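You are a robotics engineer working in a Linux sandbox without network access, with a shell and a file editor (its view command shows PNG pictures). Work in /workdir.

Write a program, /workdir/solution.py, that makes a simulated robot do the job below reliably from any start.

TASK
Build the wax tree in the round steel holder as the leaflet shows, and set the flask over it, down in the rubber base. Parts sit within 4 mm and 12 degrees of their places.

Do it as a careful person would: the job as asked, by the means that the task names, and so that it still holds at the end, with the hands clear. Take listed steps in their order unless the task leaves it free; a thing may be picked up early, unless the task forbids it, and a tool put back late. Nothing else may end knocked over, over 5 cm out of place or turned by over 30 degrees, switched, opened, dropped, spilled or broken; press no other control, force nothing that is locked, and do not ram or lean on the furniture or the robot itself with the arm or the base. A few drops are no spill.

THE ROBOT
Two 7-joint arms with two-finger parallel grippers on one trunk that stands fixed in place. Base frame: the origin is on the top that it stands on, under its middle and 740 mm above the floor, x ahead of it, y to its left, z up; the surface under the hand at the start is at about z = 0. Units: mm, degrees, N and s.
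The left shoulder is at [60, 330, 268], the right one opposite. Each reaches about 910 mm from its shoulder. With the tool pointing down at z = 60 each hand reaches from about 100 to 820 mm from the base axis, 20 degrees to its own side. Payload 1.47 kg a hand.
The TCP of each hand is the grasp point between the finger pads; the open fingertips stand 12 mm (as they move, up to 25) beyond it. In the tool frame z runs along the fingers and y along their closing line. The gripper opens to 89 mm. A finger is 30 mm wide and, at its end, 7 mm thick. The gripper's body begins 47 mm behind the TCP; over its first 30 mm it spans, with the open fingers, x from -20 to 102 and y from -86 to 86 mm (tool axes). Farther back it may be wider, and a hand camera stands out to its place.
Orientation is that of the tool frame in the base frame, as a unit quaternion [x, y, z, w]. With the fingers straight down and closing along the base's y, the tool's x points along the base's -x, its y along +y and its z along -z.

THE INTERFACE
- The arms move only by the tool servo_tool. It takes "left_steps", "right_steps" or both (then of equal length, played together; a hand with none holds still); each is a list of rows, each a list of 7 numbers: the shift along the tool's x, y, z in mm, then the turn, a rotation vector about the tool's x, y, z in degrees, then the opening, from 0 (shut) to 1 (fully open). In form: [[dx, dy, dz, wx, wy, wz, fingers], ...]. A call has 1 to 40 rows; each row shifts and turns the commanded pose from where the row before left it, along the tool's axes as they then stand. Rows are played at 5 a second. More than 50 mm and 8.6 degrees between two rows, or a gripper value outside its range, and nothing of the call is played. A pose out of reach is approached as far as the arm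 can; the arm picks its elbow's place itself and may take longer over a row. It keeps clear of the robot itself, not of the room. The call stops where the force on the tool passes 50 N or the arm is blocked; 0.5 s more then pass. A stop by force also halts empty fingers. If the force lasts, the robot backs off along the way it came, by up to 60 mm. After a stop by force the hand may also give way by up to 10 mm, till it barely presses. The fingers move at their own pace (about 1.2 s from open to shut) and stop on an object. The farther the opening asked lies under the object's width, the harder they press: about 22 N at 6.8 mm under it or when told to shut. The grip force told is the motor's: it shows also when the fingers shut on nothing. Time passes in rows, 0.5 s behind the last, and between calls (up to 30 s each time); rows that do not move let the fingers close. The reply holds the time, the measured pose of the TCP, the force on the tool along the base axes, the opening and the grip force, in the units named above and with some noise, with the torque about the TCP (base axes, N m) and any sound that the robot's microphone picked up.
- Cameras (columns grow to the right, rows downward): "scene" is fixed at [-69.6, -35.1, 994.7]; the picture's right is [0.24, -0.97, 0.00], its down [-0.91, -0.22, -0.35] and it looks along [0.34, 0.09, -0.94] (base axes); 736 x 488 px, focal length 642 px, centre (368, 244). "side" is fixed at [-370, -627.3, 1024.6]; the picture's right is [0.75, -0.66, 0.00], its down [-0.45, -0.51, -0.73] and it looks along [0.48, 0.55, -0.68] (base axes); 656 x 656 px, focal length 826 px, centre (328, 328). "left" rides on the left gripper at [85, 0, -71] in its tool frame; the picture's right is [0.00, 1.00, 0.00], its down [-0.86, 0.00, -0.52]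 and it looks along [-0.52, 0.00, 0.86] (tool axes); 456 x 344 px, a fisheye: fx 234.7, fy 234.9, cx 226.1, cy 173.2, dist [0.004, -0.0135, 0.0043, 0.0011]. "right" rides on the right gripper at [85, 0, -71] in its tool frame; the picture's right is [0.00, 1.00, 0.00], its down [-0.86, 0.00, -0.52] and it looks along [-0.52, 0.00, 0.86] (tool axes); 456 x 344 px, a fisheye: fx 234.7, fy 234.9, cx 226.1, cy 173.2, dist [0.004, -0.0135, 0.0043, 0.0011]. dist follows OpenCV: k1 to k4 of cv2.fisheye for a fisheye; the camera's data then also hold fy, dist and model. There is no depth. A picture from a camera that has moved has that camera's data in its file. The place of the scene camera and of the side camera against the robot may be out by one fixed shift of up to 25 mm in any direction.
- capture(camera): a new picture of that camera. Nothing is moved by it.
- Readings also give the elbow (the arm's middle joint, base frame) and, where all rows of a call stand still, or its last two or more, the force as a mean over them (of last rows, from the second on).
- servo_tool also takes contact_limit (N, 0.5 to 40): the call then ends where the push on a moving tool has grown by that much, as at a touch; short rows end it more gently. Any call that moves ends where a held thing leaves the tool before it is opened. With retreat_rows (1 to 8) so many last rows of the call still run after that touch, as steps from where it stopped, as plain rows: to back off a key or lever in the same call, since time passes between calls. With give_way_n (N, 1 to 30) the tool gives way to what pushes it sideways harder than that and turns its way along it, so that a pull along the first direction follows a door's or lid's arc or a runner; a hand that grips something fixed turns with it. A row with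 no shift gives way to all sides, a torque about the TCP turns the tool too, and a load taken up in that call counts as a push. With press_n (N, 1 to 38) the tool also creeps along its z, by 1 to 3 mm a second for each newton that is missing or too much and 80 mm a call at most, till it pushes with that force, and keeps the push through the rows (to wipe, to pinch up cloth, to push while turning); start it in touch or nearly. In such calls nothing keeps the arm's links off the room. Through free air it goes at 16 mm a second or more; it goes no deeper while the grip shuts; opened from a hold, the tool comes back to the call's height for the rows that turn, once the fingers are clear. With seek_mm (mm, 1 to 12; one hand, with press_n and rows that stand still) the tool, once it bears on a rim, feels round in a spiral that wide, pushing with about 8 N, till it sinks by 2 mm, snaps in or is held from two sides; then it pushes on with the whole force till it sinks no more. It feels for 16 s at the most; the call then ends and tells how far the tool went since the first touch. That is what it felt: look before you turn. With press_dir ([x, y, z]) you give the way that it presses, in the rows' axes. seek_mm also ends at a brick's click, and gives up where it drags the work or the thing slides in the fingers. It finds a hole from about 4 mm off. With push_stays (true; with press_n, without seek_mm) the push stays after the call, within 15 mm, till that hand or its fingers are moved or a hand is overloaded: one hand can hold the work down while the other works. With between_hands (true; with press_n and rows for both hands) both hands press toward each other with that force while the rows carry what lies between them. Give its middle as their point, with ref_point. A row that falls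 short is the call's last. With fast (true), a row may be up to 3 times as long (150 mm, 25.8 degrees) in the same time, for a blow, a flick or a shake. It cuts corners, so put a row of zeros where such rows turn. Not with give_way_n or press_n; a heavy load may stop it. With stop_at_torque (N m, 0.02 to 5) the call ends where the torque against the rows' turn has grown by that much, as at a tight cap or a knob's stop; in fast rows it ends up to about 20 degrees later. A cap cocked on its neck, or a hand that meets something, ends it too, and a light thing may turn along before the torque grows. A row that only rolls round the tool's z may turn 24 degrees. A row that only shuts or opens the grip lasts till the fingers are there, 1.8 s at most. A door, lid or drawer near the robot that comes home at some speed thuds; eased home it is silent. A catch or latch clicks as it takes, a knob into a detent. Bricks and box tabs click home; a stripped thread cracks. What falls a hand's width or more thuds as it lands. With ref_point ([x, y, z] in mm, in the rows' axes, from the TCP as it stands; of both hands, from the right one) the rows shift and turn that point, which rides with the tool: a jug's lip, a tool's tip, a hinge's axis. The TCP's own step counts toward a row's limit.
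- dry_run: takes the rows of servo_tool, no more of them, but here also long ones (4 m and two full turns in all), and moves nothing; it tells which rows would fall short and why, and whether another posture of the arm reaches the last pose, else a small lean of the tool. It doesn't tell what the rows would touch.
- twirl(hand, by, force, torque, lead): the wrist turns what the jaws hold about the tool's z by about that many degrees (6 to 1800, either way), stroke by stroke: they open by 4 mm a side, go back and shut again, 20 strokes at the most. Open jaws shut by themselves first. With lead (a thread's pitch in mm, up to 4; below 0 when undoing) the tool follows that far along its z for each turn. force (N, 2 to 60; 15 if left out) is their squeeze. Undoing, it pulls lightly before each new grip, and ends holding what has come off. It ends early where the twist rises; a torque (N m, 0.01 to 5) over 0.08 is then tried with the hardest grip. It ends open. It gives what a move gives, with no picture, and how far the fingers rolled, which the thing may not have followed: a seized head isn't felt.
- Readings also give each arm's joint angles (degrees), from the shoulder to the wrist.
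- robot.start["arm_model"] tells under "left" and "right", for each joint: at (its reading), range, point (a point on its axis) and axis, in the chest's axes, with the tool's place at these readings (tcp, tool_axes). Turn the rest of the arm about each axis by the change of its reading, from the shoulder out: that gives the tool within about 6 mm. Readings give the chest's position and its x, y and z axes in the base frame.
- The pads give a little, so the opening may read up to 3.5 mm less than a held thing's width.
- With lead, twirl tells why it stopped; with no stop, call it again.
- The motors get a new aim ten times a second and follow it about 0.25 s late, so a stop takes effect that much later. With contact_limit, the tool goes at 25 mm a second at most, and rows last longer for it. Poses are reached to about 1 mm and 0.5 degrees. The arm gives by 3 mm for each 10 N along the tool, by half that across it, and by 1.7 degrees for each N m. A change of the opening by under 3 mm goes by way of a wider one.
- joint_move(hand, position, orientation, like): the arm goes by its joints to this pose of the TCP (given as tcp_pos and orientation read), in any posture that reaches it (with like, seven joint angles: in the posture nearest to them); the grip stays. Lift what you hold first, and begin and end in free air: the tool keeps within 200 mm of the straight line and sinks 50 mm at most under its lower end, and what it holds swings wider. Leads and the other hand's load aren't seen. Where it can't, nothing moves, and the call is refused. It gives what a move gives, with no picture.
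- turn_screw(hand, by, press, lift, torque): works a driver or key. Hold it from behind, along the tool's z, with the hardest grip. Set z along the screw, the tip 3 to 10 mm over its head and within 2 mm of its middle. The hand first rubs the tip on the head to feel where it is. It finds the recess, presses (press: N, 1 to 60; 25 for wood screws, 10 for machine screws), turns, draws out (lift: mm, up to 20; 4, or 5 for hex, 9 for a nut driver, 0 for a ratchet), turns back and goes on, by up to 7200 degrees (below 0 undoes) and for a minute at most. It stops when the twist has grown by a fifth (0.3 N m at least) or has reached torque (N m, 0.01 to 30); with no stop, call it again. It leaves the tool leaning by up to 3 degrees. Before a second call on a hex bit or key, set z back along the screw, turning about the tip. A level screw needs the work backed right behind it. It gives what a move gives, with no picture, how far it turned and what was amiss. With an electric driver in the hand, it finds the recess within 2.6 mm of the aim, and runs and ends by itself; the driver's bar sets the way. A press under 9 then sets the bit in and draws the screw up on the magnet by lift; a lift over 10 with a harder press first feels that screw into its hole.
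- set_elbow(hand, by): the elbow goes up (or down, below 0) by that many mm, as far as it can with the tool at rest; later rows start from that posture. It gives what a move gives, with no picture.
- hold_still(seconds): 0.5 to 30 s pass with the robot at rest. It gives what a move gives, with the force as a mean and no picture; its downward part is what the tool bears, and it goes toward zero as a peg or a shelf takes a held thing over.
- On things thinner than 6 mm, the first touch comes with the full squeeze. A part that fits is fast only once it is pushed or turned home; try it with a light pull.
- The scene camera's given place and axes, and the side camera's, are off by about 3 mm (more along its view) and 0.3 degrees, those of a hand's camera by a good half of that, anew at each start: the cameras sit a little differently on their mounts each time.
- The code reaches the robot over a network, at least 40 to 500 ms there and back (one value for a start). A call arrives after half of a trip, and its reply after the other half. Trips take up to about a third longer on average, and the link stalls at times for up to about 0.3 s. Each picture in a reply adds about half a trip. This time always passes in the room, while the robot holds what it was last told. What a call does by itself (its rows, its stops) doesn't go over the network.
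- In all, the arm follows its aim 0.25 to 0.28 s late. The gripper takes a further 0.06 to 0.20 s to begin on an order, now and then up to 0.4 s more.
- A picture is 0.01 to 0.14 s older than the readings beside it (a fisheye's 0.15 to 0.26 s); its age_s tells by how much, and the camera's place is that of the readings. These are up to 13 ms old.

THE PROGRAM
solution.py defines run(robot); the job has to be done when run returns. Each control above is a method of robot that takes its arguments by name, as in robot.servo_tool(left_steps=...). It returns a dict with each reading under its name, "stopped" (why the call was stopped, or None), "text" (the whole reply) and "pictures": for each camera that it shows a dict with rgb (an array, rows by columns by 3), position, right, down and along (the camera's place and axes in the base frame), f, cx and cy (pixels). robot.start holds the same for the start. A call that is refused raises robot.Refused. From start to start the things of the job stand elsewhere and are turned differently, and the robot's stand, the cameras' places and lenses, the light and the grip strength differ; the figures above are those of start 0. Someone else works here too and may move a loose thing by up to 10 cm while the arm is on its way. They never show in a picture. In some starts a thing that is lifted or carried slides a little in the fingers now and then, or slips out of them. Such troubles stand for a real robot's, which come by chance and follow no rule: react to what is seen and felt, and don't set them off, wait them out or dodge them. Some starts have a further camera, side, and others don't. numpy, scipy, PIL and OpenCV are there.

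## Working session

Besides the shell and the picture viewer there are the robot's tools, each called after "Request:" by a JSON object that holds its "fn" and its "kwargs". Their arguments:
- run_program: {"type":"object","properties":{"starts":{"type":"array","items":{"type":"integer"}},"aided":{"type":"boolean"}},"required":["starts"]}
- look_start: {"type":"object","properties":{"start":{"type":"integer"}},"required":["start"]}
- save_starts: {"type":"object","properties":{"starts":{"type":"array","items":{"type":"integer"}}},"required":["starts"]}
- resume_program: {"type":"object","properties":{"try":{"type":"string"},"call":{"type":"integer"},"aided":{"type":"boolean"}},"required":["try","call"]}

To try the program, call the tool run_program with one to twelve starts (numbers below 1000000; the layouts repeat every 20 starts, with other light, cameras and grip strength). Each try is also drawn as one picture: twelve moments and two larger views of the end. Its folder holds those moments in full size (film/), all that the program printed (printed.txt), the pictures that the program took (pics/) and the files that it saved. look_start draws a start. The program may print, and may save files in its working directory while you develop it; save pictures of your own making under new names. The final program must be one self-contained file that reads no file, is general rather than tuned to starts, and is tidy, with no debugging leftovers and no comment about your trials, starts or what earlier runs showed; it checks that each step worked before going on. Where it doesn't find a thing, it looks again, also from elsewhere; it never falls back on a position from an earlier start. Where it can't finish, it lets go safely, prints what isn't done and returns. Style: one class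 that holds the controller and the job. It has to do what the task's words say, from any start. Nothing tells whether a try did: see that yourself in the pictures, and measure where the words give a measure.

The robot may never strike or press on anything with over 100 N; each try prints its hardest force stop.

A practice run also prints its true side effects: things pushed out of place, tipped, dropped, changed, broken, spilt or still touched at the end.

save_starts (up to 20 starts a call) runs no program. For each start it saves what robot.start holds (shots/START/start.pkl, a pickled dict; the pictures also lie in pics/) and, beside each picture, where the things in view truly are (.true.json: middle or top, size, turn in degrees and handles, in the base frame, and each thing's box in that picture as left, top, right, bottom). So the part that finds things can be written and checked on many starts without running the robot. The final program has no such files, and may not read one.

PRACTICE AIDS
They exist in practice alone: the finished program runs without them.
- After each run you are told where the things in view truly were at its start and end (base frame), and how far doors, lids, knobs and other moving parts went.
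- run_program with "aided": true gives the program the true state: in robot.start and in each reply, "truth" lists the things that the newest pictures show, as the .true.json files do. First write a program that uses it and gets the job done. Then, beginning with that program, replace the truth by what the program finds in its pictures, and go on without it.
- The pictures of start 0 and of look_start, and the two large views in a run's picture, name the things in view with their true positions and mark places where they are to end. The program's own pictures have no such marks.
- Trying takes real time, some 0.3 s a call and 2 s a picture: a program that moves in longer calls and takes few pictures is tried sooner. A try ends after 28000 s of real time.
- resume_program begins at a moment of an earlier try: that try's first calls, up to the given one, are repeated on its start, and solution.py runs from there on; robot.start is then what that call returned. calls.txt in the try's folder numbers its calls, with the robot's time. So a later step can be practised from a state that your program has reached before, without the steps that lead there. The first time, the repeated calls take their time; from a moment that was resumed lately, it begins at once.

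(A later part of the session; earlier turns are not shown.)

```bash
cd /workdir; cat src/7_plan.py src/8_handle.py src/9_job.py
```

```text
    # ------------------------------------------------------------ choosing grips

    def place_of(self, seat):
        """Where a part's foot belongs, on its support as that now stands."""
        way = seat.yaw + self.bearing(seat.on) if seat.radius else 0
        return self.tree[seat.on].T[:3, 3] + rz(way) @ [seat.radius, 0, seat.height]

    def yaw_error(self, seat, T):
        return 0 if seat.yaw is None else wrap(heading(T[:, 0]) - seat.yaw, SHAPES[seat.kind].period)

    def seat_goals(self, seat):
        """The poses in which a part may go into its seat. The heart can be turned afterwards."""
        step = {"runner": 72, "flask": 18, "long trunk": 18}.get(seat.kind, 180 if seat.radius else 30)
        poses = [pose(rz((seat.yaw or 0) + yaw), self.place_of(seat)) for yaw in range(0, 360, step)]
        return [new_goal(T, 90 * (abs(self.yaw_error(seat, T)) > 1), EXACT if seat.radius else FAIR,
                         seat.depth, seat.push, seat, 140 if seat.kind == "flask" else 55) for T in poses]

    def rack_goals(self, thing):
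        """Poses in the free holes of the rack, where a ring can be gripped anew from above."""
        room, goals = self.room_without(thing), []
        room = cKDTree(room[room[:, 2] > 15.5, :2])
        for hole in self.holes if thing.kind in RINGS else ():
            free = room.query(hole[:2])[0]
            cost = 0.15 * norm(hole - [330, 100, 0]) + 4 * max(0, 28 - free) + max(0, 150 - norm(hole))
            if free > 17:
                goals += [new_goal(pose(rz(yaw), [*hole[:2], IN_RACK]), cost, FAIR, hole[2] - IN_RACK, 5)
                          for yaw in range(0, 360, 30)]
        return goals

    def table_goals(self, thing):
        """Poses on free spots of the mat, from where the thing is easily taken up again."""
        model, room = SHAPES[thing.kind], self.room_without(thing)
        spots = np.stack(np.meshgrid(np.arange(190.0, 500, 15), np.arange(-300.0, 420, 15), [0]), -1)
        spots = spots.reshape(-1, 3)
        free = cKDTree(room[:, :2]).query(spots[:, :2])[0] - model.size
        cost = 0.2 * norm(spots - [330, 30, 0], axis=1) + 3 * np.maximum(0, 45 - free)
        cost[(free < 15) | (norm(spots - self.holder, axis=1) < 85 + model.size)] = np.inf
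        leans = [0] * (thing.kind not in RINGS)
        leans += [LYING[thing.kind], -LYING[thing.kind]] if thing.kind in LYING else []
        goals, known = [], {}
        for _ in range(5):
            k = cost.argmin()
            for lean, yaw in itertools.product(leans, range(0, 360, 30) if cost[k] < np.inf else ()):
                T = self.resting(thing.kind, rz(yaw) @ rx(lean), spots[k])
                goals.append(new_goal(T, cost[k] + (self.righting_cost(thing.kind, T, room, known) if lean else 0)))
            cost[norm(spots - spots[k], axis=1) < 90] = np.inf
        return goals

    def righting_cost(self, kind, T, room, known):
        """How hard it is to grip a lying part so that it can be set upright."""
        holds = [grasp for grasp in HOLDS[kind] if grasp.grade == FAIR and grasp.cost == 30
                 and grasp.grip[2, 2] < 0 and T[2, :3] @ grasp.grip[2, :3] < 0]
        ways = [self.access(hand, T @ inv(grasp.grip), grasp.opening, room, 55, known)
                for grasp in holds for hand in HANDS]
        return min((way.cost for way in ways if way), default=500)

    def goal_sets(self, part, seat):
        """Where a part may go, the most useful places first."""
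        if part.kind == seat.kind:
            yield self.seat_goals(seat)
        yield self.rack_goals(part)
        yield self.table_goals(part)

    @staticmethod
    def way_out(T):
        """The steepest direction along the pads."""
        way = Z - T[:3, 1] * T[2, 1]
        return way / norm(way)

    def tightness(self, T, opening, room, rise):
        """What the lack of room costs when the hand comes down to T; infinite where it would touch."""
        boxes, way = hand_boxes(opening), self.way_out(T)
        spare = np.where(np.arange(len(boxes)) < 4, 0, 2.5)
        if (self.hand_gaps(T, boxes, room) <= spare).any():
            return np.inf
        gap = min((self.hand_gaps(shifted(T, up * way), boxes, room) - spare).min()
                  for up in (3, *range(15, rise, 20)))
        gap = min(gap, self.hand_gaps(shifted(T, rise * way), hand_boxes(LOOKING), room).min() - 4)
        return 12 * max(0, 3.5 - gap) ** 2 if gap > 0.3 else np.inf

    def access(self, hand, T, opening, room, rise, known):
        """The postures at and above a tool pose, with their cost; `known` keeps earlier answers."""
        key = (opening, rise, (T.round(2) + 0).tobytes())
        if key not in known:
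            known[key] = self.tightness(T, opening, room, rise)
        if (hand, key) not in known:
            known[hand, key] = None
            found = zip(*self.postures(hand, T)) if known[key] < np.inf else ()
            for q, cost in itertools.islice(found, 0, 20, 4):
                above = self.posture_near(hand, shifted(T, rise * self.way_out(T)), q)
                gap = 0 if above is None else self.arm_gaps(hand, above, PARKED)[0]
                if gap > 0:
                    cost += 2 * max(0, 20 - gap) + sum(30 * alike(F, T, 30, 181) + 100 * alike(F, T, 12, 15)
                                                       for by, F in self.failed if by == hand)
                    known[hand, key] = SimpleNamespace(at=q, above=above, rise=rise, cost=cost + known[key] + 80 * (rise < 55))
                    break
        return known[hand, key]

    def best_goal(self, hand, grasp, grip, goals, known):
        """The cheapest goal for a part that is held so, as (cost, goal, access), or None."""
        best = None
        for goal in sorted(goals, key=lambda goal: goal.cost):
            T = goal.T @ inv(grip)
            if T[2, 2] < -0.35 and grasp.grade >= goal.grade and (best is None or goal.cost + 50 < best[0]):
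                way = self.access(hand, T, grasp.opening, self.room, goal.rise, known)
                if way and (best is None or goal.cost + way.cost < best[0]):
                    best = goal.cost + way.cost, goal, way
        return best

    def plan(self, thing, goals):
        """The cheapest hand and hold that bring a thing to one of the goals, or None."""
        best, lowest, room, tried, known = None, np.inf, self.room_without(thing), {}, {}
        least = min(goal.cost for goal in goals) + 35
        for grasp, hand in itertools.product(sorted(HOLDS[thing.kind], key=lambda grasp: grasp.cost), HANDS):
            T = thing.T @ inv(grasp.grip)
            if T[2, 2] > -0.35 or abs(T[2, 1]) > 0.6 or grasp.cost + 35 + least > lowest or all(
                    grasp.grade < goal.grade or goal.T[2, :3] @ grasp.grip[2, :3] > -0.35 for goal in goals):
                continue
            way = self.access(hand, T, grasp.opening, room, 55, tried)
            if not way and grasp.grade == ROUGH:
                way = self.access(hand, T, grasp.opening, room, 35, tried)
            if way and grasp.cost + way.cost + least < lowest:
                placing = self.best_goal(hand, grasp, grasp.grip, goals, known)
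                if placing and grasp.cost + way.cost + placing[0] < lowest:
                    lowest = grasp.cost + way.cost + placing[0]
                    best = SimpleNamespace(thing=thing, hand=hand, hold=grasp, way=way, goal=placing[1], cost=lowest)
        return best

    def plan_turn(self, part, goal):
        """The cheapest hand and hold that turn a part in its seat without a change of posture, or None."""
        room, known, moves = self.room_without(part), {}, []
        for grasp, hand in itertools.product(HOLDS[part.kind], HANDS):
            start, end = part.T @ inv(grasp.grip), goal @ inv(grasp.grip)
            way = start[2, 2] < -0.99 and self.access(hand, start, grasp.opening, room, 55, known)
            if way:
                roll = wrap(heading(part.T[:, 0]) - heading(goal[:, 0])) * MIRROR[hand][1, 1]
                q = self.posture_near(hand, end, way.at + roll * np.eye(7)[6])
                if q is not None and abs(q[6]) < 165:
                    cost = way.cost + 40 * self.is_parked(hand) + 0.3 * abs(q[6])
                    moves.append(SimpleNamespace(thing=part, hand=hand, hold=grasp, way=way, cost=cost))
        return min(moves, key=lambda move: move.cost, default=None)

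    # ------------------------------------------------------------ handling

    def check_reach(self, hand, T):
        """Asks the robot whether it would follow a straight move."""
        reply = self.robot.dry_run(**{hand + "_steps": self.rows(hand, self.aim[hand], T, 10)})
        if "fall short" in reply["text"]:
            self.failed.append((hand, T))
            raise Setback(f"the {hand} arm cannot reach down there")

    def rise(self, hand, by=55):
        T = self.aim[hand]
        self.slide(hand, shifted(T, by * self.way_out(T)), step=10)

    def close_on(self, move):
        """Comes down on a thing from above it, and grips it."""
        hand, thing, grasp = move.hand, move.thing, move.hold
        T = thing.T @ inv(grasp.grip)
        way = self.way_out(T)
        if self.tightness(T, grasp.opening, self.room_without(thing), move.way.rise) == np.inf:
            raise Setback(f"there is no room to grip the {thing.kind}")
        self.check_reach(hand, T)
        self.set_jaws(hand, grasp.opening, still=0)
        touched = self.steer(hand, shifted(T, 20 * way), grasp.contact) or self.slide(
            hand, shifted(self.aim[hand], (T[2, 3] - self.tool(hand)[2, 3]) * way), step=3, contact_limit=3)
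        if self.tool(hand)[2, 3] - T[2, 3] < 2:
            if touched:
                self.rise(hand, 0.5)
            self.set_jaws(hand, 0)
            if abs(self.opening(hand) - grasp.width) < 2:
                off = inv(self.tool(hand)) @ thing.T - grasp.grip
                return shifted(grasp.grip, off[:3, 3] * [1, 0, 1])
        self.failed.append((hand, T))
        thing.views = []
        self.withdraw(hand, grasp, move.way.rise)
        raise Setback(f"the {thing.kind} was not gripped")

    def hover(self, move):
        """Brings the empty hand over a thing, and looks."""
        if self.jaws[move.hand] != LOOKING:
            self.set_jaws(move.hand, LOOKING, still=0)
        self.travel(move.hand, move.way.above, [move.way.at])
        return self.look(move.hand)

    def withdraw(self, hand, grasp, by=55):
        self.set_jaws(hand, grasp.opening)
        self.rise(hand, by)
        self.set_jaws(hand, LOOKING, still=0)

    def pick(self, move):
        hand, thing = move.hand, move.thing
        before, view = thing.T, self.hover(move)
        self.take_stock([view], middle_of(thing), 130)
        if not self.sightings(thing, [view]):
            self.failed.append((hand, thing.T @ inv(move.hold.grip)))
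            raise Setback(f"the {thing.kind} is hidden from the hand")
        if all(thing is not t for t in self.things) or not alike(before, thing.T, 8, 15) or (
                thing.leans and not thing.views):
            raise Setback(f"the {thing.kind} has moved")
        load = new_thing(thing.kind, self.close_on(move))
        load.hold, load.width, load.misses = move.hold, self.opening(hand), 0
        load.unsure = move.goal.depth > 0 and move.hold.slack != BY_SHAFT and thing.kind != "flask"
        self.load[hand] = load
        self.forget(thing)
        self.survey_room()
        self.rise(hand, move.way.rise)
        self.check_held(hand)

    def check_held(self, hand):
        if self.opening(hand) < max(0.4 * self.load[hand].width, 1):
            raise Setback(f"the {self.load[hand].kind} slipped out")

    def foot(self, hand):
        return (self.tool(hand) @ self.load[hand].T)[:3, 3]

    def let_go(self, hand):
        load = self.load[hand]
        thing = new_thing(load.kind, self.tool(hand) @ load.T)
        self.load[hand] = None
        self.things.append(thing)
        self.withdraw(hand, load.hold)
        return thing

    def deliver(self, hand, seat):
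        """Takes the held part to its seat or, where that cannot be, to the rack or a free spot."""
        load = self.load[hand]
        hopeful = seat and load.misses < 4
        if hopeful and load.unsure:
            self.show(hand)
        for goals in self.goal_sets(load, seat) if hopeful else [self.table_goals(load)]:
            best = self.best_goal(hand, load.hold, load.T, goals, {})
            if best:
                _, goal, way = best
                self.travel(hand, way.above, [way.at])
                self.check_held(hand)
                return self.insert(hand, goal) if goal.depth else self.set_down(hand, goal)
        raise Setback(f"there is no place for the {load.kind}")

    def set_down(self, hand, goal):
        T = shifted(goal.T @ inv(self.load[hand].T), -3 * Z)
        self.check_reach(hand, T)
        if not self.slide(hand, shifted(T, 15 * Z), step=10, contact_limit=3):
            self.slide(hand, T, step=2, contact_limit=2.5)
        self.check_held(hand)
        self.leave_loose(hand, goal)

    def leave_loose(self, hand, goal):
        thing = self.let_go(hand)
        thing.T = self.resting(thing.kind, goal.T[:3, :3], middle_of(thing))
        self.take_stock([self.look(hand)], middle_of(thing), 60)

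    def insert(self, hand, goal):
        """Puts the held part into a hole of the rack or into its seat, and lets go."""
        load, seat, view = self.load[hand], goal.seat, self.look(hand)
        self.check_grip(hand, view)
        if seat and load.kind not in ROUND:
            self.refit(seat.on, view)
            goal.T = pose(goal.T[:3, :3], self.place_of(seat))
        self.check_reach(hand, goal.T @ inv(load.T))
        if not (self.socket_in(hand, goal) if seat and seat.radius else self.press_in(hand, goal)):
            load.misses, load.unsure = load.misses + 1, load.kind not in ROUND
            self.holes = [hole for hole in self.holes if norm((hole - goal.T[:3, 3])[:2]) > 5]
            self.rise(hand, goal.rise)
            raise Setback(f"the {load.kind} did not go in")
        if not seat:
            return self.leave_loose(hand, goal)
        self.tree[seat.name] = part = self.let_go(hand)
        part.fixed, part.T = True, pose(rz(heading(part.T[:, 0])), self.place_of(seat))
        self.inspect(hand, seat)

    def press_in(self, hand, goal):
        """Feels for the mouth of a firm hole and pushes the part home; tells whether it got there."""
        load = self.load[hand]
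        T, foot = goal.T @ inv(load.T), load.T[:3, 3]
        for probe in PROBES:
            self.steer(hand, shifted(T, probe + (goal.depth + 2.5) * Z), foot)
            left = self.foot(hand)[2] - goal.T[2, 3]
            for force in np.minimum((3, 5, 8, 25, 25), goal.push):
                self.slide(hand, shifted(self.aim[hand], -(left + 1 + 0.3 * force) * Z),
                           step=1.5, contact_limit=float(force))
                self.check_held(hand)
                left = self.foot(hand)[2] - goal.T[2, 3]
                if left < 1 or (left > goal.depth - 0.7 and force > 3):
                    break
            if left < 2 or left > goal.depth + 3:
                return left < 2
            self.slide(hand, shifted(self.aim[hand], (goal.depth + 2.5 - left) * Z), step=3)
        return False

    def socket_in(self, hand, goal):
        """Lowers a ring into its socket, and turns the runner to its bearing with it.

        The runner is too light to be felt: a stem that lands on the rim tips it instead.
        """
        load, seat = self.load[hand], goal.seat
        T, foot, runner = goal.T @ inv(load.T), load.T[:3, 3], self.tree[seat.on]
        if self.steer(hand, shifted(T, (seat.depth + 1.5) * Z), foot):
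            return False
        self.slide(hand, shifted(self.aim[hand], (goal.T[2, 3] + 3 - self.foot(hand)[2]) * Z), step=1)
        if self.lean_of(seat.on, self.look(hand)) > 4.5:
            return False
        before = self.place_of(seat)
        self.follow(seat.on, pose(rz(heading(runner.T[:, 0]) - self.bearing(seat.on)), runner.T[:3, 3]))
        way = self.place_of(seat) - before + (before[2] + 0.4 - self.foot(hand)[2]) * Z
        self.slide(hand, shifted(self.aim[hand], way), step=1)
        self.check_held(hand)
        return True

    def bearing(self, name):
        """How far a runner is turned from where the leaflet shows it."""
        return wrap(heading(self.tree[name].T[:, 0]) - 180, 72)

    def inspect(self, hand, seat):
        """Checks that the part stands in its seat, after the hand has left it."""
        view = self.look(hand)
        self.refit(seat.on if seat.radius else seat.name, view)

    def is_askew(self, seat):
        off = abs(self.yaw_error(seat, self.tree[seat.name].T))
        if seat.radius:
            return off > 6 or (seat.name.endswith("5") and abs(self.bearing(seat.on)) > 2.5)
        return off > (10 if seat.kind == "runner" else 5)

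    def square_up(self, seat):
        """Turns a part in its seat; a ring takes its runner along to the right bearing."""
        part = self.tree[seat.name]
        support = self.tree[seat.on]
        R = rz(heading(part.T[:, 0]) - self.yaw_error(seat, part.T))
        place = support.T[:3, 3] + rz(seat.yaw) @ [seat.radius, 0, seat.height]
        move = self.plan_turn(part, pose(R, place))
        if move is None:
            raise Setback(f"the {seat.name} cannot be turned")
        hand = move.hand
        self.refit(seat.on if seat.radius else seat.name, self.hover(move))
        grip = self.close_on(move)
        self.slide(hand, shifted(pose(R, place) @ inv(grip), 0.3 * Z), step=2, contact_limit=8)
        turned = self.tool(hand) @ grip
        self.withdraw(hand, move.hold)
        if seat.radius:
            self.follow(seat.on, pose(rz(heading(support.T[:, 0]) - self.bearing(seat.on)), support.T[:3, 3]))
        part.T = pose(rz(heading(turned[:, 0])), self.place_of(seat))
        self.inspect(hand, seat)

    # ------------------------------------------------------------ the job

    def loose(self, kind=None):
        return [t for t in self.things if not t.fixed and t.kind != "rack" and kind in (None, t.kind)]

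    def strays(self, seat):
        """What lies in the holder or close against it, and has to go before the base comes."""
        return [t for t in self.loose() if seat.kind == "base" and t.kind not in ROUND
                and norm((skin_of(t) - self.holder)[:, :2], axis=1).min() < (72 if t.T[2, 2] < 0.7 else 62)]

    def choose(self, parts, seat):
        """The move that brings one of the parts furthest towards the seat, or None."""
        parts = sorted(parts, key=lambda part: norm(middle_of(part) - self.holder))
        for sets in itertools.zip_longest(*(self.goal_sets(part, seat) for part in parts), fillvalue=[]):
            moves = []
            for part, goals in zip(parts, sets):
                if goals and not any(move.cost < 170 for move in moves):
                    moves += filter(None, [self.plan(part, goals)])
            if moves:
                return min(moves, key=lambda move: move.cost)
        return None

    def fetch(self, seat):
        """Picks up a part for the seat, or one that first has to be put elsewhere."""
        strays = self.strays(seat)
        parts = strays or self.loose(seat.kind)
        if not parts:
            self.search()
            if not self.loose(seat.kind):
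                raise Setback(f"no {seat.kind} is to be seen")
            return
        for part in parts:
            if part.leans and not part.views:
                self.examine(part)
                return
        if not self.holes and seat.radius:
            self.find_holes()
        move = self.choose(parts, seat)
        if move is None:
            self.examine(parts[self.random.integers(len(parts))])
            raise Setback(f"there is no way to grip the {parts[0].kind}")
        self.pick(move)

    def advance(self, seat):
        """Takes the next step towards filling a seat; tells whether it is filled."""
        holding = [hand for hand in HANDS if self.load[hand]]
        if holding:
            self.deliver(holding[0], seat)
        elif seat.name not in self.tree:
            self.fetch(seat)
        elif self.is_askew(seat):
            self.square_up(seat)
        else:
            return True
        return False

    def recover(self):
        """After a setback: notes what has slipped out, and looks for it."""
        self.readings = self.robot.hold_still(seconds=0.5)
        for hand in HANDS:
            if self.load[hand] and self.opening(hand) < max(0.4 * self.load[hand].width, 1):
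                place = self.foot(hand) * [1, 1, 0]
                self.load[hand] = None
                self.rise(hand, 40)
                self.search(place)

    def fill(self, seat):
        trouble = "it would not stay in place"
        for _ in range(24):
            try:
                if self.advance(seat):
                    return
            except Setback as setback:
                trouble = setback
                self.recover()
        raise Setback(trouble)

    def empty(self, hand):
        """Puts down what the hand still holds: on a free spot, or else where it is."""
        for _ in range(3):
            with contextlib.suppress(Setback):
                if self.load[hand]:
                    self.deliver(hand, None)
        if self.load[hand]:
            self.slide(hand, shifted(self.aim[hand], -self.foot(hand)[2] * Z), step=10, contact_limit=2)
            self.let_go(hand)

    def work(self):
        try:
            self.survey()
            for seat in SEATS:
                self.fill(seat)
        except Setback as setback:
            print(f"Stopped: {setback}. Not done:", ", ".join(s.name for s in SEATS if s.name not in self.tree))
        for hand in HANDS:
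            self.empty(hand)
        for hand in HANDS:
            with contextlib.suppress(Setback):
                self.park(hand)


def run(robot):
    WaxTreeJob(robot).work()
```

```bash
cd /workdir; cat dev_head.py mk.py lg.sh data.py tt.py job.py sub.py
```

```text
import pickle,builtins,traceback,base64,time as _time,copy as _copy
np.set_printoptions(precision=1,suppress=True,linewidth=220)
_log=open('log.txt','w')
def log(*a): builtins.print(*a,file=_log,flush=True)
class Tap:
    """development only: logs every call and keeps the pictures with the truth"""
    def __init__(s,r): s._r=r;s.Refused=r.Refused;s.start=r.start;s.n=0;s.t=0;s.truth=None;s.extra=None
    def __getattr__(s,name):
        def call(**kw):
            try: o=getattr(s._r,name)(**kw)
            except s.Refused as e: log('   !REFUSED',name,e);raise
            s.n+=1;s.t=o.get('time_s',s.t)
            if name=='capture':
                t=o.get('truth');s.truth=t['things'] if isinstance(t,dict) else t
                pickle.dump(dict(o,truth=s.truth,extra=s.extra() if s.extra else None),open('cap%04d.pkl'%s.n,'wb'))
                log('   #%d capture'%s.n,kw['camera'])
            elif name=='dry_run':
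                if 'short' in o['text']: log('   !dry',o['text'][:300])
            elif name!='hold_still':
                h=kw.get('hand') or ('left' if 'left_steps' in kw else 'right')
                snd=[l for l in o['text'].split('\n') if 'sound' in l or 'heard' in l or 'short' in l]
                st=o['stopped'] or '';st='TOUCH' if 'as much as was asked' in st else st[:160]
                log('   #%d %.0fs %s %s'%(s.n,s.t,name[:5],h[0]),np.array(o[h+'_tcp_pos']),'F',np.array(o[h+'_wrist_force']),'w',o[h+'_gripper_width'],np.array(o[h+'_joint angles']).round().astype(int) if name[0]=='j' else 'L%s'%kw.get('contact_limit',''),st,snd or '')
            return o
        return call
def _bare(t):
    return None if t is None else SimpleNamespace(**{**vars(t),'views':[]})
def _state(j):
    th=[_bare(t) for t in j.things];ix={id(t):k for k,t in enumerate(j.things)}
    return dict(things=th,tree={n:th[ix[id(t)]] for n,t in j.tree.items() if id(t) in ix},load={h:_bare(l) for h,l in j.load.items()},aim=j.aim,jaws=j.jaws,mount=j.mount,holder=j.holder,floor=j.floor,holes=j.holes,trail={h:t[-4:] for h,t in j.trail.items()},failed=j.failed,readings={k:v for k,v in j.readings.items() if k not in('pictures','truth')})
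def _d(t): return '%s%s y%.0f t%.0f s%.2f%s'%(t.kind,middle_of(t).round(1),heading(t.T[:,0]),angle(t.T[:3,2],Z),t.score,'L'*t.leans)
def _hook(name,before=None,after=None):
    f=getattr(WaxTreeJob,name)
    def g(j,*a,**k):
        c=before(j,*a) if before else None
        r=f(j,*a,**k)
        if after: after(j,r,c,*a)
        return r
    setattr(WaxTreeJob,name,g)
_adv=WaxTreeJob.advance
def _advance(j,seat):
    pickle.dump(_state(j),open('state%04d.pkl'%j.robot.n,'wb'))
    try: return _adv(j,seat)
    except Setback as e: log('SETBACK #%d'%j.robot.n,seat.name,e);raise
WaxTreeJob.advance=_advance
_hook('fill',lambda j,s:log('== %s #%d %.0fs'%(s.name,j.robot.n,j.robot.t)))
_hook('survey',None,lambda j,r,c:log('SURVEY missing',j.missing(),'\n  '+'\n  '.join(_d(t) for t in j.things)))
_hook('calibrate',lambda j,v:dict(j.mount),lambda j,r,c,v:log('CALIB',[(h,(inv(c[h])@j.mount[h])[:3,3].round(2),turn_vector((inv(c[h])@j.mount[h])[:3,:3]).round(2)) for h in HANDS],j.holder))
_hook('pick',lambda j,m:log('PICK #%d'%j.robot.n,m.hand,_d(m.thing),'tilt %.0f cost %.0f'%(angle((m.thing.T@inv(m.hold.grip))[:3,2],-Z),m.way.cost),'hold',m.hold.cost,'seat' if m.goal.seat else 'rack' if m.goal.depth else 'aside'),lambda j,r,c,m:log(' got w %.1f (%.1f)'%(j.load[m.hand].width,m.hold.width),_d(m.thing)))
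def _g(j,r,c,h,v):
    l=j.load[h];log(' GAUGE #%d'%j.robot.n,len(v),l.kind,'agree %.2f'%l.score,'dfoot',(r-l.T)[:3,3].round(1),'drot',turn_vector(r[:3,:3]@l.T[:3,:3].T).round(1))
_hook('gauge',None,_g)
_hook('check_grip',None,lambda j,r,c,h,v:log(' slid %.2f'%j.slid))
_hook('lean_of',None,lambda j,r,c,n,v:log(' LEAN #%d %.1f'%(j.robot.n,r)))
_hook('find_holes',None,lambda j,r,c:log('HOLES',*[apply(inv(j.all_of('rack')[0].T),h)[:2].round(1) for h in j.holes]))
_hook('refit',lambda j,n,v:j.tree[n].T,lambda j,r,c,n,v:log(' REFIT #%d'%j.robot.n,n,(j.tree[n].T-c)[:2,3].round(1),'yaw %.1f -> %.1f'%(heading(c[:,0]),heading(j.tree[n].T[:,0])),'agree %.2f'%agreement([j.unhidden(v,j.tree[n])],j.tree[n])))
def _i(j,h,g): j._goal=g;log(' INSERT #%d'%j.robot.n,g.seat.name if g.seat else 'rack',h,'yaw %.0f'%heading(g.T[:,0]),'lean %.0f'%angle(j.tool(h)[:3,2],-Z))
_hook('insert',_i)
_hook('set_down',lambda j,h,g:setattr(j,'_goal',g))
_hook('let_go',lambda j,h:log(' LETGO foot',j.foot(h),'off',(j.foot(h)-j._goal.T[:3,3]).round(1)))
_hook('square_up',lambda j,s:log(' TURN #%d'%j.robot.n,s.name,'%.1f'%j.yaw_error(s,j.tree[s.name].T)))
_hook('search',lambda j,*p:j.missing() and log('SEARCH #%d'%j.robot.n,j.missing(),*p),lambda j,r,c,*p:j.missing() and log(' still missing',j.missing()))
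_hook('examine',lambda j,t:log('EXAMINE #%d'%j.robot.n,_d(t)),lambda j,r,c,t:log('  ->',[_d(u) for u in j.things if norm(middle_of(u)-middle_of(t))<30]))
def _ts(j,r,c,*a):
    now={id(t) for t in j.things};was={id(t) for t in c}
    if len(was)>2:
        for t in c:
            if id(t) not in now: log(' -lost #%d'%j.robot.n,_d(t))
        for t in j.things:
            if id(t) not in was: log(' +new #%d'%j.robot.n,_d(t))
_hook('take_stock',lambda j,*a:list(j.things),_ts)
STATE=None;UNTIL=None
def run(robot):
    r=Tap(robot)
    if STATE:
        n,st=STATE;st=pickle.loads(base64.b64decode(st));r.n=n
        r.start=dict(st['readings'],pictures={h:dict(right=X,down=Y,along=Z,position=0*X) for h in HANDS})
    j=WaxTreeJob(r);r.extra=lambda:_state(j)
    if STATE:
        vars(j).update(st);j.furnish(j.holder);j.survey=lambda:None
    if UNTIL: del SEATS[UNTIL:]
    try: j.work()
    except Exception: log('CRASH',traceback.format_exc());builtins.print('CRASH')
    log('END %.0fs #%d'%(r.t,r.n),'cpu %.0f'%_time.process_time())
import sys,glob,base64,os
a=sys.argv[1:]
s=''.join(open(f).read() for f in sorted(glob.glob('/workdir/src/*.py')))
if a[:1]!=['final']:
    s+=open('/workdir/dev_head.py').read()
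    for x in a:
        if x.endswith('.pkl'): s+='STATE=(%d,%r)\n'%(int(x[-8:-4]),base64.b64encode(open(x,'rb').read()))
        elif x.isdigit(): s+='UNTIL=%s\n'%x
        elif x.endswith('.py'): s+=open(x).read()
open('/workdir/solution.py','w').write(s);compile(s,'solution.py','exec');print(len(s.split('\n')),'lines')
# summary of a run's log: lg.sh RUN [pattern]
grep -E "${2:-^==|SETBACK|CRASH|Error|END|SEARCH|EXAMINE|TURN|-lost|\+new|REFUSED|!dry|missing|HOLES}" /workdir/runs/$1/log.txt | awk '/^==/{h=h" "$2$3; next}{if(h)print "==" h;h="";print substr($0,1,170)}END{if(h)print "==" h}'
import glob,pickle,sys,time as _t
exec(''.join(open(f).read() for f in sorted(glob.glob('/workdir/src/[123]_*.py'))))
np.set_printoptions(precision=2,suppress=True,linewidth=200)
CAM=pose(ry(-31.3)@rz(90),[85,0,-71])
KIND={'rubber sprue base':'base','short wax trunk':'short trunk','long wax trunk':'long trunk','wax runner':'runner','green signet pattern':'signet','blue band pattern':'band','purple heart pattern':'heart'}
def folder(s): return glob.glob('/workdir/runs/00[89]_start%d'%s)[0]
def load_views(s):
    V=[];TT=[]
    for f in sorted(glob.glob(folder(s)+'/cap*.pkl')):
        o=pickle.load(open(f,'rb'))
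        for t in o['truth'] or []:
            if not any(u['name']==t['name'] and np.linalg.norm(np.subtract(u['centre'],t['centre']))<3 for u in TT): TT.append(t)
        for h,p in o['pictures'].items():
            if h in HANDS:
                v=make_view(p,h,given_camera(p),[]);e=o.get('extra');v.tool=pose(Rotation.from_quat(e[h+'_orientation']).as_matrix(),e[h+'_tcp_pos']) if e else v.camera@inv(CAM);v.camera=v.tool@CAM if e else v.camera;v.screens=[(v.tool,hand_boxes(89)[:9])];v.rgb=p['rgb'];V.append(v)
    return V,TT
def true_pose(t):
    k=KIND[t['name']];c=np.array(t['centre'],float);y=t['yaw'];S=SHAPES[k]
    R=rz(y-90) if k=='runner' else rz(y)
    if k=='signet': R=R@rx(t['tilt'])
    P=S.points@R.T;lo,hi=P.min(0),P.max(0)
    if k=='runner':
        P=S.points@rz(-90).T;return k,pose(R,c-rz(y)@((P.min(0)+P.max(0))/2))
    return k,pose(R,c-R@((S.points.min(0)+S.points.max(0))/2))
def crop(v,P,mm=30,out=260,img=None):
    P=np.array(P,float);e=v.camera[:3,3];w=P-e;d=norm(w);w/=d
    r=v.camera[:3,0];r=r-w*(r@w);r/=norm(r);dn=np.cross(w,r)
    g=(np.arange(out)-out/2+.5)*2*mm/out
    uv=project(v,P+g[None,:,None]*r+g[:,None,None]*dn).astype(np.float32)
    im=cv2.remap(v.rgb[...,::-1].copy() if img is None else img,uv[...,0],uv[...,1],cv2.INTER_CUBIC)
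    im=np.clip((im/255.)**.75*255,0,255).astype(np.uint8)
    def pr(Q):
        Q=np.asarray(Q,float)-e;s=d/(Q@w);return np.stack([(Q@r)*s,(Q@dn)*s],-1)*out/2/mm+out/2-.5
    return np.ascontiguousarray(im),pr
def drawn(v,items,out=260,mm=None,at=None):
    S=SHAPES[items[0][0]];im,pr=crop(v,apply(items[0][1],S.middle) if at is None else at,mm or S.size*1.15,out)
    for k,T in items:
        P=outline(v,SHAPES[k],T)[0]
        for u in pr(apply(T,P)): cv2.circle(im,tuple(int(a) for a in np.round(u)),1,(0,255,255),-1)
    return im
def sheet(ims,n=6,name='/workdir/v/l.png'):
    ims=list(ims)
    while len(ims)%n: ims.append(ims[0]*0)
    cv2.imwrite(name,np.vstack([np.hstack(ims[i:i+n]) for i in range(0,len(ims),n)]))
def label(im,t): cv2.putText(im,t,(3,13),0,.45,(255,255,255),1,cv2.LINE_AA);return im
exec(open('/workdir/src/2b_holds.py').read())
def cap(run,n):
    o=pickle.load(open('/workdir/runs/%s/cap%04d.pkl'%(run,n),'rb'));e=o['extra'];r=e['readings'];(h,p),=o['pictures'].items()
    tool={k:pose(Rotation.from_quat(r[k+'_orientation']).as_matrix(),r[k+'_tcp_pos']) for k in HANDS}
    v=make_view(p,h,tool[h]@e['mount'][h],[(tool[k],hand_boxes(r[k+'_gripper_width'])[:9 if k==h else None]) for k in HANDS]);v.rgb=p['rgb'];v.tool=tool;v.state=SimpleNamespace(**e);v.truth=o['truth'];v.n=n
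    return v
import sys,glob,pickle,numpy as np
run=sys.argv[1];lo=int(sys.argv[2]);hi=int(sys.argv[3]) if len(sys.argv)>3 else 9999;last={}
for f in sorted(glob.glob('/workdir/runs/%s/cap*.pkl'%run)):
    n=int(f[-8:-4])
    if not lo<=n<=hi: continue
    o=pickle.load(open(f,'rb'));H=o['extra']['holder'];out=[]
    for t in o['truth'] or []:
        c=np.array(t['centre'])
        if np.linalg.norm((c-H)[:2])<60:
            s='%s(%d,%d,%d)y%d t%d z%s'%(t['name'].replace('wax ','').replace('green ','').replace('blue ','')[:5],*np.round(c-H),t['yaw'],t['tilt'],'-'.join('%d'%z for z in t['foot_top_z']))
            if s not in last: out.append(s)
            last[s]=1
    if out: print(n,' '.join(out))
import glob,pickle,sys,time as _t
exec(open('/workdir/data.py').read())
exec(''.join(open(f).read() for f in sorted(glob.glob('/workdir/src/[4-9]_*.py'))))
def job(st):
    if isinstance(st,str): st=pickle.load(open(st,'rb'))
    if not isinstance(st,dict): st=vars(st)
    j=WaxTreeJob.__new__(WaxTreeJob);vars(j).update(st);j.random=np.random.default_rng(0);j.trail={h:[] for h in HANDS};j.furnish(j.holder);return j
def sub(p,a,b):
    s=open('/workdir/src/'+p).read();assert s.count(a)==1,(p,s.count(a),a);open('/workdir/src/'+p,'w').write(s.replace(a,b))
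```

```bash
cd /workdir; ls runs | tail -8; ./lg.sh 017_start1 | head -80; echo; grep -n "== signet 4" -A130 runs/017_start1/log.txt | cut -c1-190
```

```text
014_start1
014_start14
015_start14
016_start1
016_start14
016_start7
017_start1
017_start14

388:== signet 4 #361 599s
389-PICK #361 right signet[452.6  70.3   4.2] y38 t85 s0.95 tilt 30 cost 35 hold 50 aside
390-   #362 622s joint l [423.9 176.6 440.7] F [ 0.  -0.3  0.9] w 50.3 [  0 -12   2 100  33 100 -15]  
391-   #363 625s joint r [307.8 -68.8 147.5] F [-0.3 -0.2  0.5] w 50.4 [ 39 -16   9 148   0  46  47]  
392-   #364 628s joint r [452.5  71.4  84.7] F [-0.7  0.5 -0.1] w 50.4 [ 60  34  -5  96 -29  62 -56]  
393-   #366 capture right
394-   #368 632s servo r [452.3  71.2  84.9] F [-0.2 -0.4 -0.4] w 29.1 L  
395-   #369 634s servo r [451.2  71.   50.2] F [0.6 0.  1.2] w 29.1 L4  
396-   #370 635s servo r [451.5  69.6  50.1] F [-0.1  0.  -0.3] w 29.1 L  
397-   #371 637s servo r [451.4  69.9  29.9] F [-0.1  0.3 -0.2] w 29.1 L3  
398-   #372 639s servo r [451.4  69.9  30.1] F [-0.4 -0.2  0.4] w 22.7 L  
399-   #373 641s servo r [451.8  69.4  84.5] F [0.5 0.1 0.8] w 22.7 L  
400- got w 22.7 (23.2) signet[451.4  69.7   4.2] y40 t85 s0.93
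401-   #374 650s joint r [317.8  41.4 133.7] F [-0.5  0.3  0. ] w 22.7 [ 66  14   1 116 -26  68 -45]  
402-   #375 651s joint r [204.8 -30.   84.8] F [ 0.8 -0.1 -1. ] w 22.7 [ 70   5   6 138 -23  62 -28]  
403-   #377 654s servo r [205.2 -29.9  41.7] F [-0.1 -0.1  0.1] w 22.7 L3  
404-   #378 657s servo r [205.2 -29.4  30.1] F [-0.1  0.3  0.1] w 22.7 L2.5 TOUCH 
405- LETGO foot [191.8  -6.1   2. ] off [0.2 0.6 0.1]
406-   #379 659s servo r [205.2 -29.4  30.1] F [-0.2 -0.4  0.1] w 28.5 L  
407-   #380 661s servo r [204.  -30.2  85.9] F [ 0.  -0.6  0.3] w 28.5 L  
408-   #381 662s servo r [204.2 -30.   85.9] F [-0.1  0.   0.1] w 49.8 L  
409-   #383 capture right
410-PICK #383 left signet[205.8 -30.2   4.2] y29 t85 s0.96 tilt 40 cost 25 hold 30 aside
411-   #384 685s joint r [ 423.8 -177.1  439.8] F [ 0.3 -0.1  0.4] w 49.8 [  2 -12   1 100  33 100 -15]  
412-   #385 688s joint l [320.3 -39.7 273.6] F [ 0.1 -0.6  0.3] w 50.3 [ 65  -3  -8 113  -6  73  13]  
413-   #386 690s joint l [208.9 -34.9  85.1] F [ 0.1  0.4 -0.4] w 50.3 [ 56  30  11 103  -1  87   8]  
414-   #388 capture left
415-   #390 694s servo l [208.2 -34.2  84.9] F [ 0.5 -0.4 -0.1] w 29.4 L  
416-   #391 697s servo l [208.5 -34.3  50.6] F [ 0.7 -0.1 -0.6] w 29.4 L4  
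417-   #392 699s servo l [207.4 -34.8  29.6] F [0.6 0.2 0.2] w 29.4 L3  
418-   #393 701s servo l [207.7 -34.9  29.6] F [ 1.   0.  -0.4] w 23.0 L  
419-   #394 703s servo l [208.7 -34.9  84.7] F [0.2 0.6 0.1] w 23.0 L  
420- got w 23.0 (23.2) signet[205.8 -30.4   4.2] y30 t85 s0.95
421-   #395 711s joint l [207.2 -34.5  84.2] F [-0.1 -0.1  0.2] w 23.0 [ 60  29   7 104   1  87   7]  
422-   #397 714s servo l [207.5 -34.9  43.1] F [-0.1 -0.2  0.2] w 23.0 L3  
423-   #398 716s servo l [207.2 -33.9  29.6] F [0.8 0.9 0.7] w 23.0 L2.5 TOUCH 
424- LETGO foot [191.3  -6.4   1.9] off [-0.2  0.3  0. ]
425-   #399 717s servo l [207.2 -33.9  29.6] F [-1.   0.5  0. ] w 29.1 L  
426-   #400 719s servo l [207.3 -34.6  86. ] F [-1.  -0.7  0.9] w 29.1 L  
427-   #401 721s servo l [207.4 -34.5  86.2] F [ 0.1  0.3 -1.9] w 50.2 L  
428-   #403 capture left
429-PICK #403 left signet[204.9 -30.2   4.2] y30 t85 s0.95 tilt 40 cost 10 hold 30 aside
430-   #404 743s joint l [207.4 -34.4  85. ] F [ 0.5 -0.1 -0.2] w 50.2 [ 59  29   8 104   1  87   7]  
431-   #406 capture left
432-   #408 746s servo l [207.5 -34.5  85.1] F [ 0.1 -0.4 -0.5] w 29.3 L  
433-   #409 749s servo l [207.2 -34.6  49.7] F [ 0.1 -0.1  0.5] w 29.3 L4  
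434-   #410 751s servo l [207.5 -34.3  29.8] F [-0.8 -0.9 -0.4] w 29.3 L3  
435-   #411 753s servo l [207.6 -34.4  29.9] F [0.1 0.1 0.5] w 22.9 L  
436-   #412 755s servo l [206.8 -33.7  86. ] F [-0.7 -0.1  0. ] w 22.9 L  
437- got w 22.9 (23.2) signet[204.7 -29.7   4.2] y30 t85 s0.95
438-   #413 763s joint l [207.6 -35.3  84.9] F [ 1.3 -0.5  0.2] w 22.9 [ 58  30   8 104   0  87   7]  
439-   #415 766s servo l [208.2 -35.3  42.7] F [0.4 0.4 0.7] w 22.9 L3  
440-   #416 768s servo l [207.7 -34.4  29.9] F [-0.2  0.5 -0.3] w 22.9 L2.5 TOUCH 
441- LETGO foot [191.5  -6.3   1.9] off [-0.   0.4 -0. ]
442-   #417 770s servo l [207.6 -34.4  29.9] F [-0.4  0.4  0. ] w 28.9 L  
443-   #418 772s servo l [208.3 -35.3  84.5] F [ 0.  -0.1 -0.1] w 28.9 L  
444-   #419 774s servo l [208.3 -35.3  84.3] F [-0.7 -0.2  0.9] w 49.7 L  
445-   #421 capture left
446-PICK #421 left signet[205.3 -30.1   4.2] y30 t85 s0.96 tilt 40 cost 9 hold 30 aside
447-   #422 797s joint l [207.8 -34.3  84.9] F [0.4 0.5 0.9] w 49.7 [ 60  29   7 104   1  87   6]  
448-   #424 capture left
449-   #426 800s servo l [208.  -34.7  84.4] F [-0.3  0.3  0.5] w 29.0 L  
450-   #427 802s servo l [208.2 -34.1  49.4] F [-0.3  0.3 -0.5] w 29.0 L4  
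451-   #428 805s servo l [208.1 -34.7  30.9] F [ 1.1  0.1 -0.6] w 29.0 L3  
452-   #429 806s servo l [208.  -34.6  30.9] F [ 0.2  0.7 -0.6] w 22.8 L  
453-   #430 808s servo l [209.1 -34.3  84.6] F [-0.3  1.2 -0.6] w 22.8 L  
454- got w 22.8 (23.2) signet[205.1 -29.8   4.2] y30 t85 s0.95
455-   #431 812s joint l [208.8  11.3 132.1] F [-0.3 -0.8  0. ] w 22.8 [ 72  16   2 115 -13  88  80]  
456-   #432 814s joint l [213.8  43.1  95.9] F [-0.8 -1.   0.5] w 22.8 [ 79  12   1 130 -28  77 156]  
457- INSERT #432 rack left yaw 150 lean 45
458-   #434 capture left
459- GAUGE #434 1 signet agree 0.74 dfoot [-1.3 -0.5 -1.4] drot [-0.8 -3.8  2.5]
460-SETBACK #434 signet 4 the signet has slid in the fingers
461-   #436 819s joint l [214.2  43.9 350.7] F [-0.2 -0.7 -0.5] w 22.8 [ 50  -5  31 107 -26 112 138]  
462-   #437 822s joint l [455.  -63.7 455.7] F [ 0.4 -0.5 -0.1] w 22.8 [37 -4  3 95 15 62 55]  
463-   #439 capture left
464-   #440 capture right
465- GAUGE #440 2 signet agree 0.71 dfoot [-0.7 -0.2  0.6] drot [ 0.3 -0.6  0.5]
466-   #441 829s joint l [224.2 122.7  96.7] F [0.3 0.1 0.6] w 22.8 [ 34   1  43 146 -32  73 158]  
467- INSERT #441 rack left yaw 150 lean 46
468-   #443 capture left
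469- GAUGE #443 1 signet agree 0.73 dfoot [-1.5  0.3 -1.6] drot [-0.9 -2.9 -0.3]
470-SETBACK #443 signet 4 the signet has slid in the fingers
471-   #445 835s joint l [455.  -63.5 455.9] F [ 0.7  0.4 -0.7] w 22.8 [34 -4  6 95 15 62 55]  
472-   #447 capture left
473-   #448 capture right
474- GAUGE #448 2 signet agree 0.69 dfoot [ 0.2 -1.3  1.8] drot [2.4 2.7 0.8]
475-   #449 842s joint l [324.2 -49.9 381.3] F [-0.2  0.8 -0.9] w 22.8 [ 67   6 -13  84   2  99 108]  
476-   #450 844s joint l [228.6  79.8  99.2] F [-0.2 -0.8 -0.1] w 22.8 [112  16 -44 129  -9  78 160]  
477- INSERT #450 rack left yaw 180 lean 43
478-   #452 capture left
479- GAUGE #452 1 signet agree 0.77 dfoot [-2.4  0.2 -2.4] drot [-1.5 -5.5  0.9]
480-SETBACK #452 signet 4 the signet has slid in the fingers
481-   #454 850s joint l [325.1 -49.3 382.2] F [-0.4 -0.3  1.1] w 22.8 [ 70   6 -16  84   2  99 108]  
482-   #455 852s joint l [455.2 -63.6 455.3] F [-0.1 -0.2  0.4] w 22.8 [41 -4 -1 95 14 62 55]  
483-   #457 capture left
484-   #458 capture right
485- GAUGE #458 2 signet agree 0.69 dfoot [-0.  -0.5  0.1] drot [0.7 0.2 0.7]
486-   #459 857s joint l [325.1 -49.2 381.5] F [ 0.4 -0.2 -0.2] w 22.8 [ 63   5  -9  84   2  98 108]  
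487-   #460 859s joint l [227.9  80.1  99.1] F [-0.3  0.  -0.6] w 22.8 [111  15 -43 130  -9  78 161]  
488- INSERT #460 rack left yaw 180 lean 43
489-   #462 capture left
490- GAUGE #462 1 signet agree 0.73 dfoot [-2.4  0.7 -2.3] drot [-2.1 -5.3  0. ]
491-SETBACK #462 signet 4 the signet has slid in the fingers
492-   #464 865s joint l [325.3 -49.5 381.9] F [1.3 0.1 0.7] w 22.8 [ 64   6 -10  84   2  99 108]  
493-   #465 867s joint l [455.  -64.4 456.1] F [ 0.4 -0.2  0.5] w 22.8 [40 -4  0 95 15 62 55]  
494-   #467 capture left
495-   #468 capture right
496- GAUGE #468 2 signet agree 0.73 dfoot [-0.  -0.1 -0.2] drot [-0.2 -0.   0.1]
497-   #469 873s joint l [227.9 164.9  98.9] F [0.8 0.1 0.8] w 22.8 [  2 -38  77 159   2  58 126]  
498- INSERT #469 rack left yaw 150 lean 43
499-   #471 capture left
500- GAUGE #471 1 signet agree 0.66 dfoot [1.4 1.1 1.3] drot [-2.2  4.1 -0.4]
501- slid 2.19
502-   #473 878s servo l [230.4 161.4  54.7] F [-0.6 -0.2 -1.1] w 22.8 L4  
503-   #474 879s servo l [230.5 161.5  54.7] F [-0.4  0.  -0.7] w 22.8 L  
504-   #475 880s servo l [230.7 162.7  54.7] F [0.4 0.  0.6] w 22.8 L  
505-   #476 881s servo l [231.2 163.1  51.8] F [-0.4  0.5 -0.2] w 22.8 L3.0 TOUCH 
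506-   #477 883s servo l [231.2 162.6  51.8] F [-0.3  0.6  1.8] w 22.8 L5.0 TOUCH 
507-   #478 884s servo l [231.2 162.8  54.7] F [ 0.4 -0.8  0.2] w 22.8 L  
508-   #479 885s servo l [232.4 162.4  54.7] F [ 0.  -0.2  0.1] w 22.8 L4  
509-   #480 886s servo l [232.6 162.   52.1] F [0.  0.1 0.6] w 22.8 L3.0 TOUCH 
510-   #481 888s servo l [232.5 162.1  52.1] F [ 0.2 -0.1  1.9] w 22.8 L5.0 TOUCH 
511-   #482 889s servo l [231.6 162.9  53.6] F [ 0.8 -0.7 -0.3] w 22.8 L  
512-   #483 890s servo l [229.5 162.5  53.6] F [ 0.1 -0.1 -0.1] w 22.8 L4  
513-   #484 891s servo l [229.5 162.3  51.7] F [ 0.4 -0.5  0.4] w 22.8 L3.0 TOUCH 
514-   #485 893s servo l [229.4 162.3  51.6] F [-0.3 -0.7  1.1] w 22.8 L5.0 TOUCH 
515-   #486 894s servo l [229.4 162.1  55. ] F [ 0.   0.2 -0.6] w 22.8 L  
516-   #487 895s servo l [231.1 163.9  55.9] F [-0.6  0.4 -0.2] w 22.8 L4  
517-   #488 896s servo l [229.6 163.2  56.1] F [-0.1 -0.5  0. ] w 22.8 L  
518-   #489 898s servo l [230.1 163.9  52. ] F [-0.5 -0.8  1. ] w 22.8 L3.0 TOUCH bash: ./lg.sh: Permission denied
```

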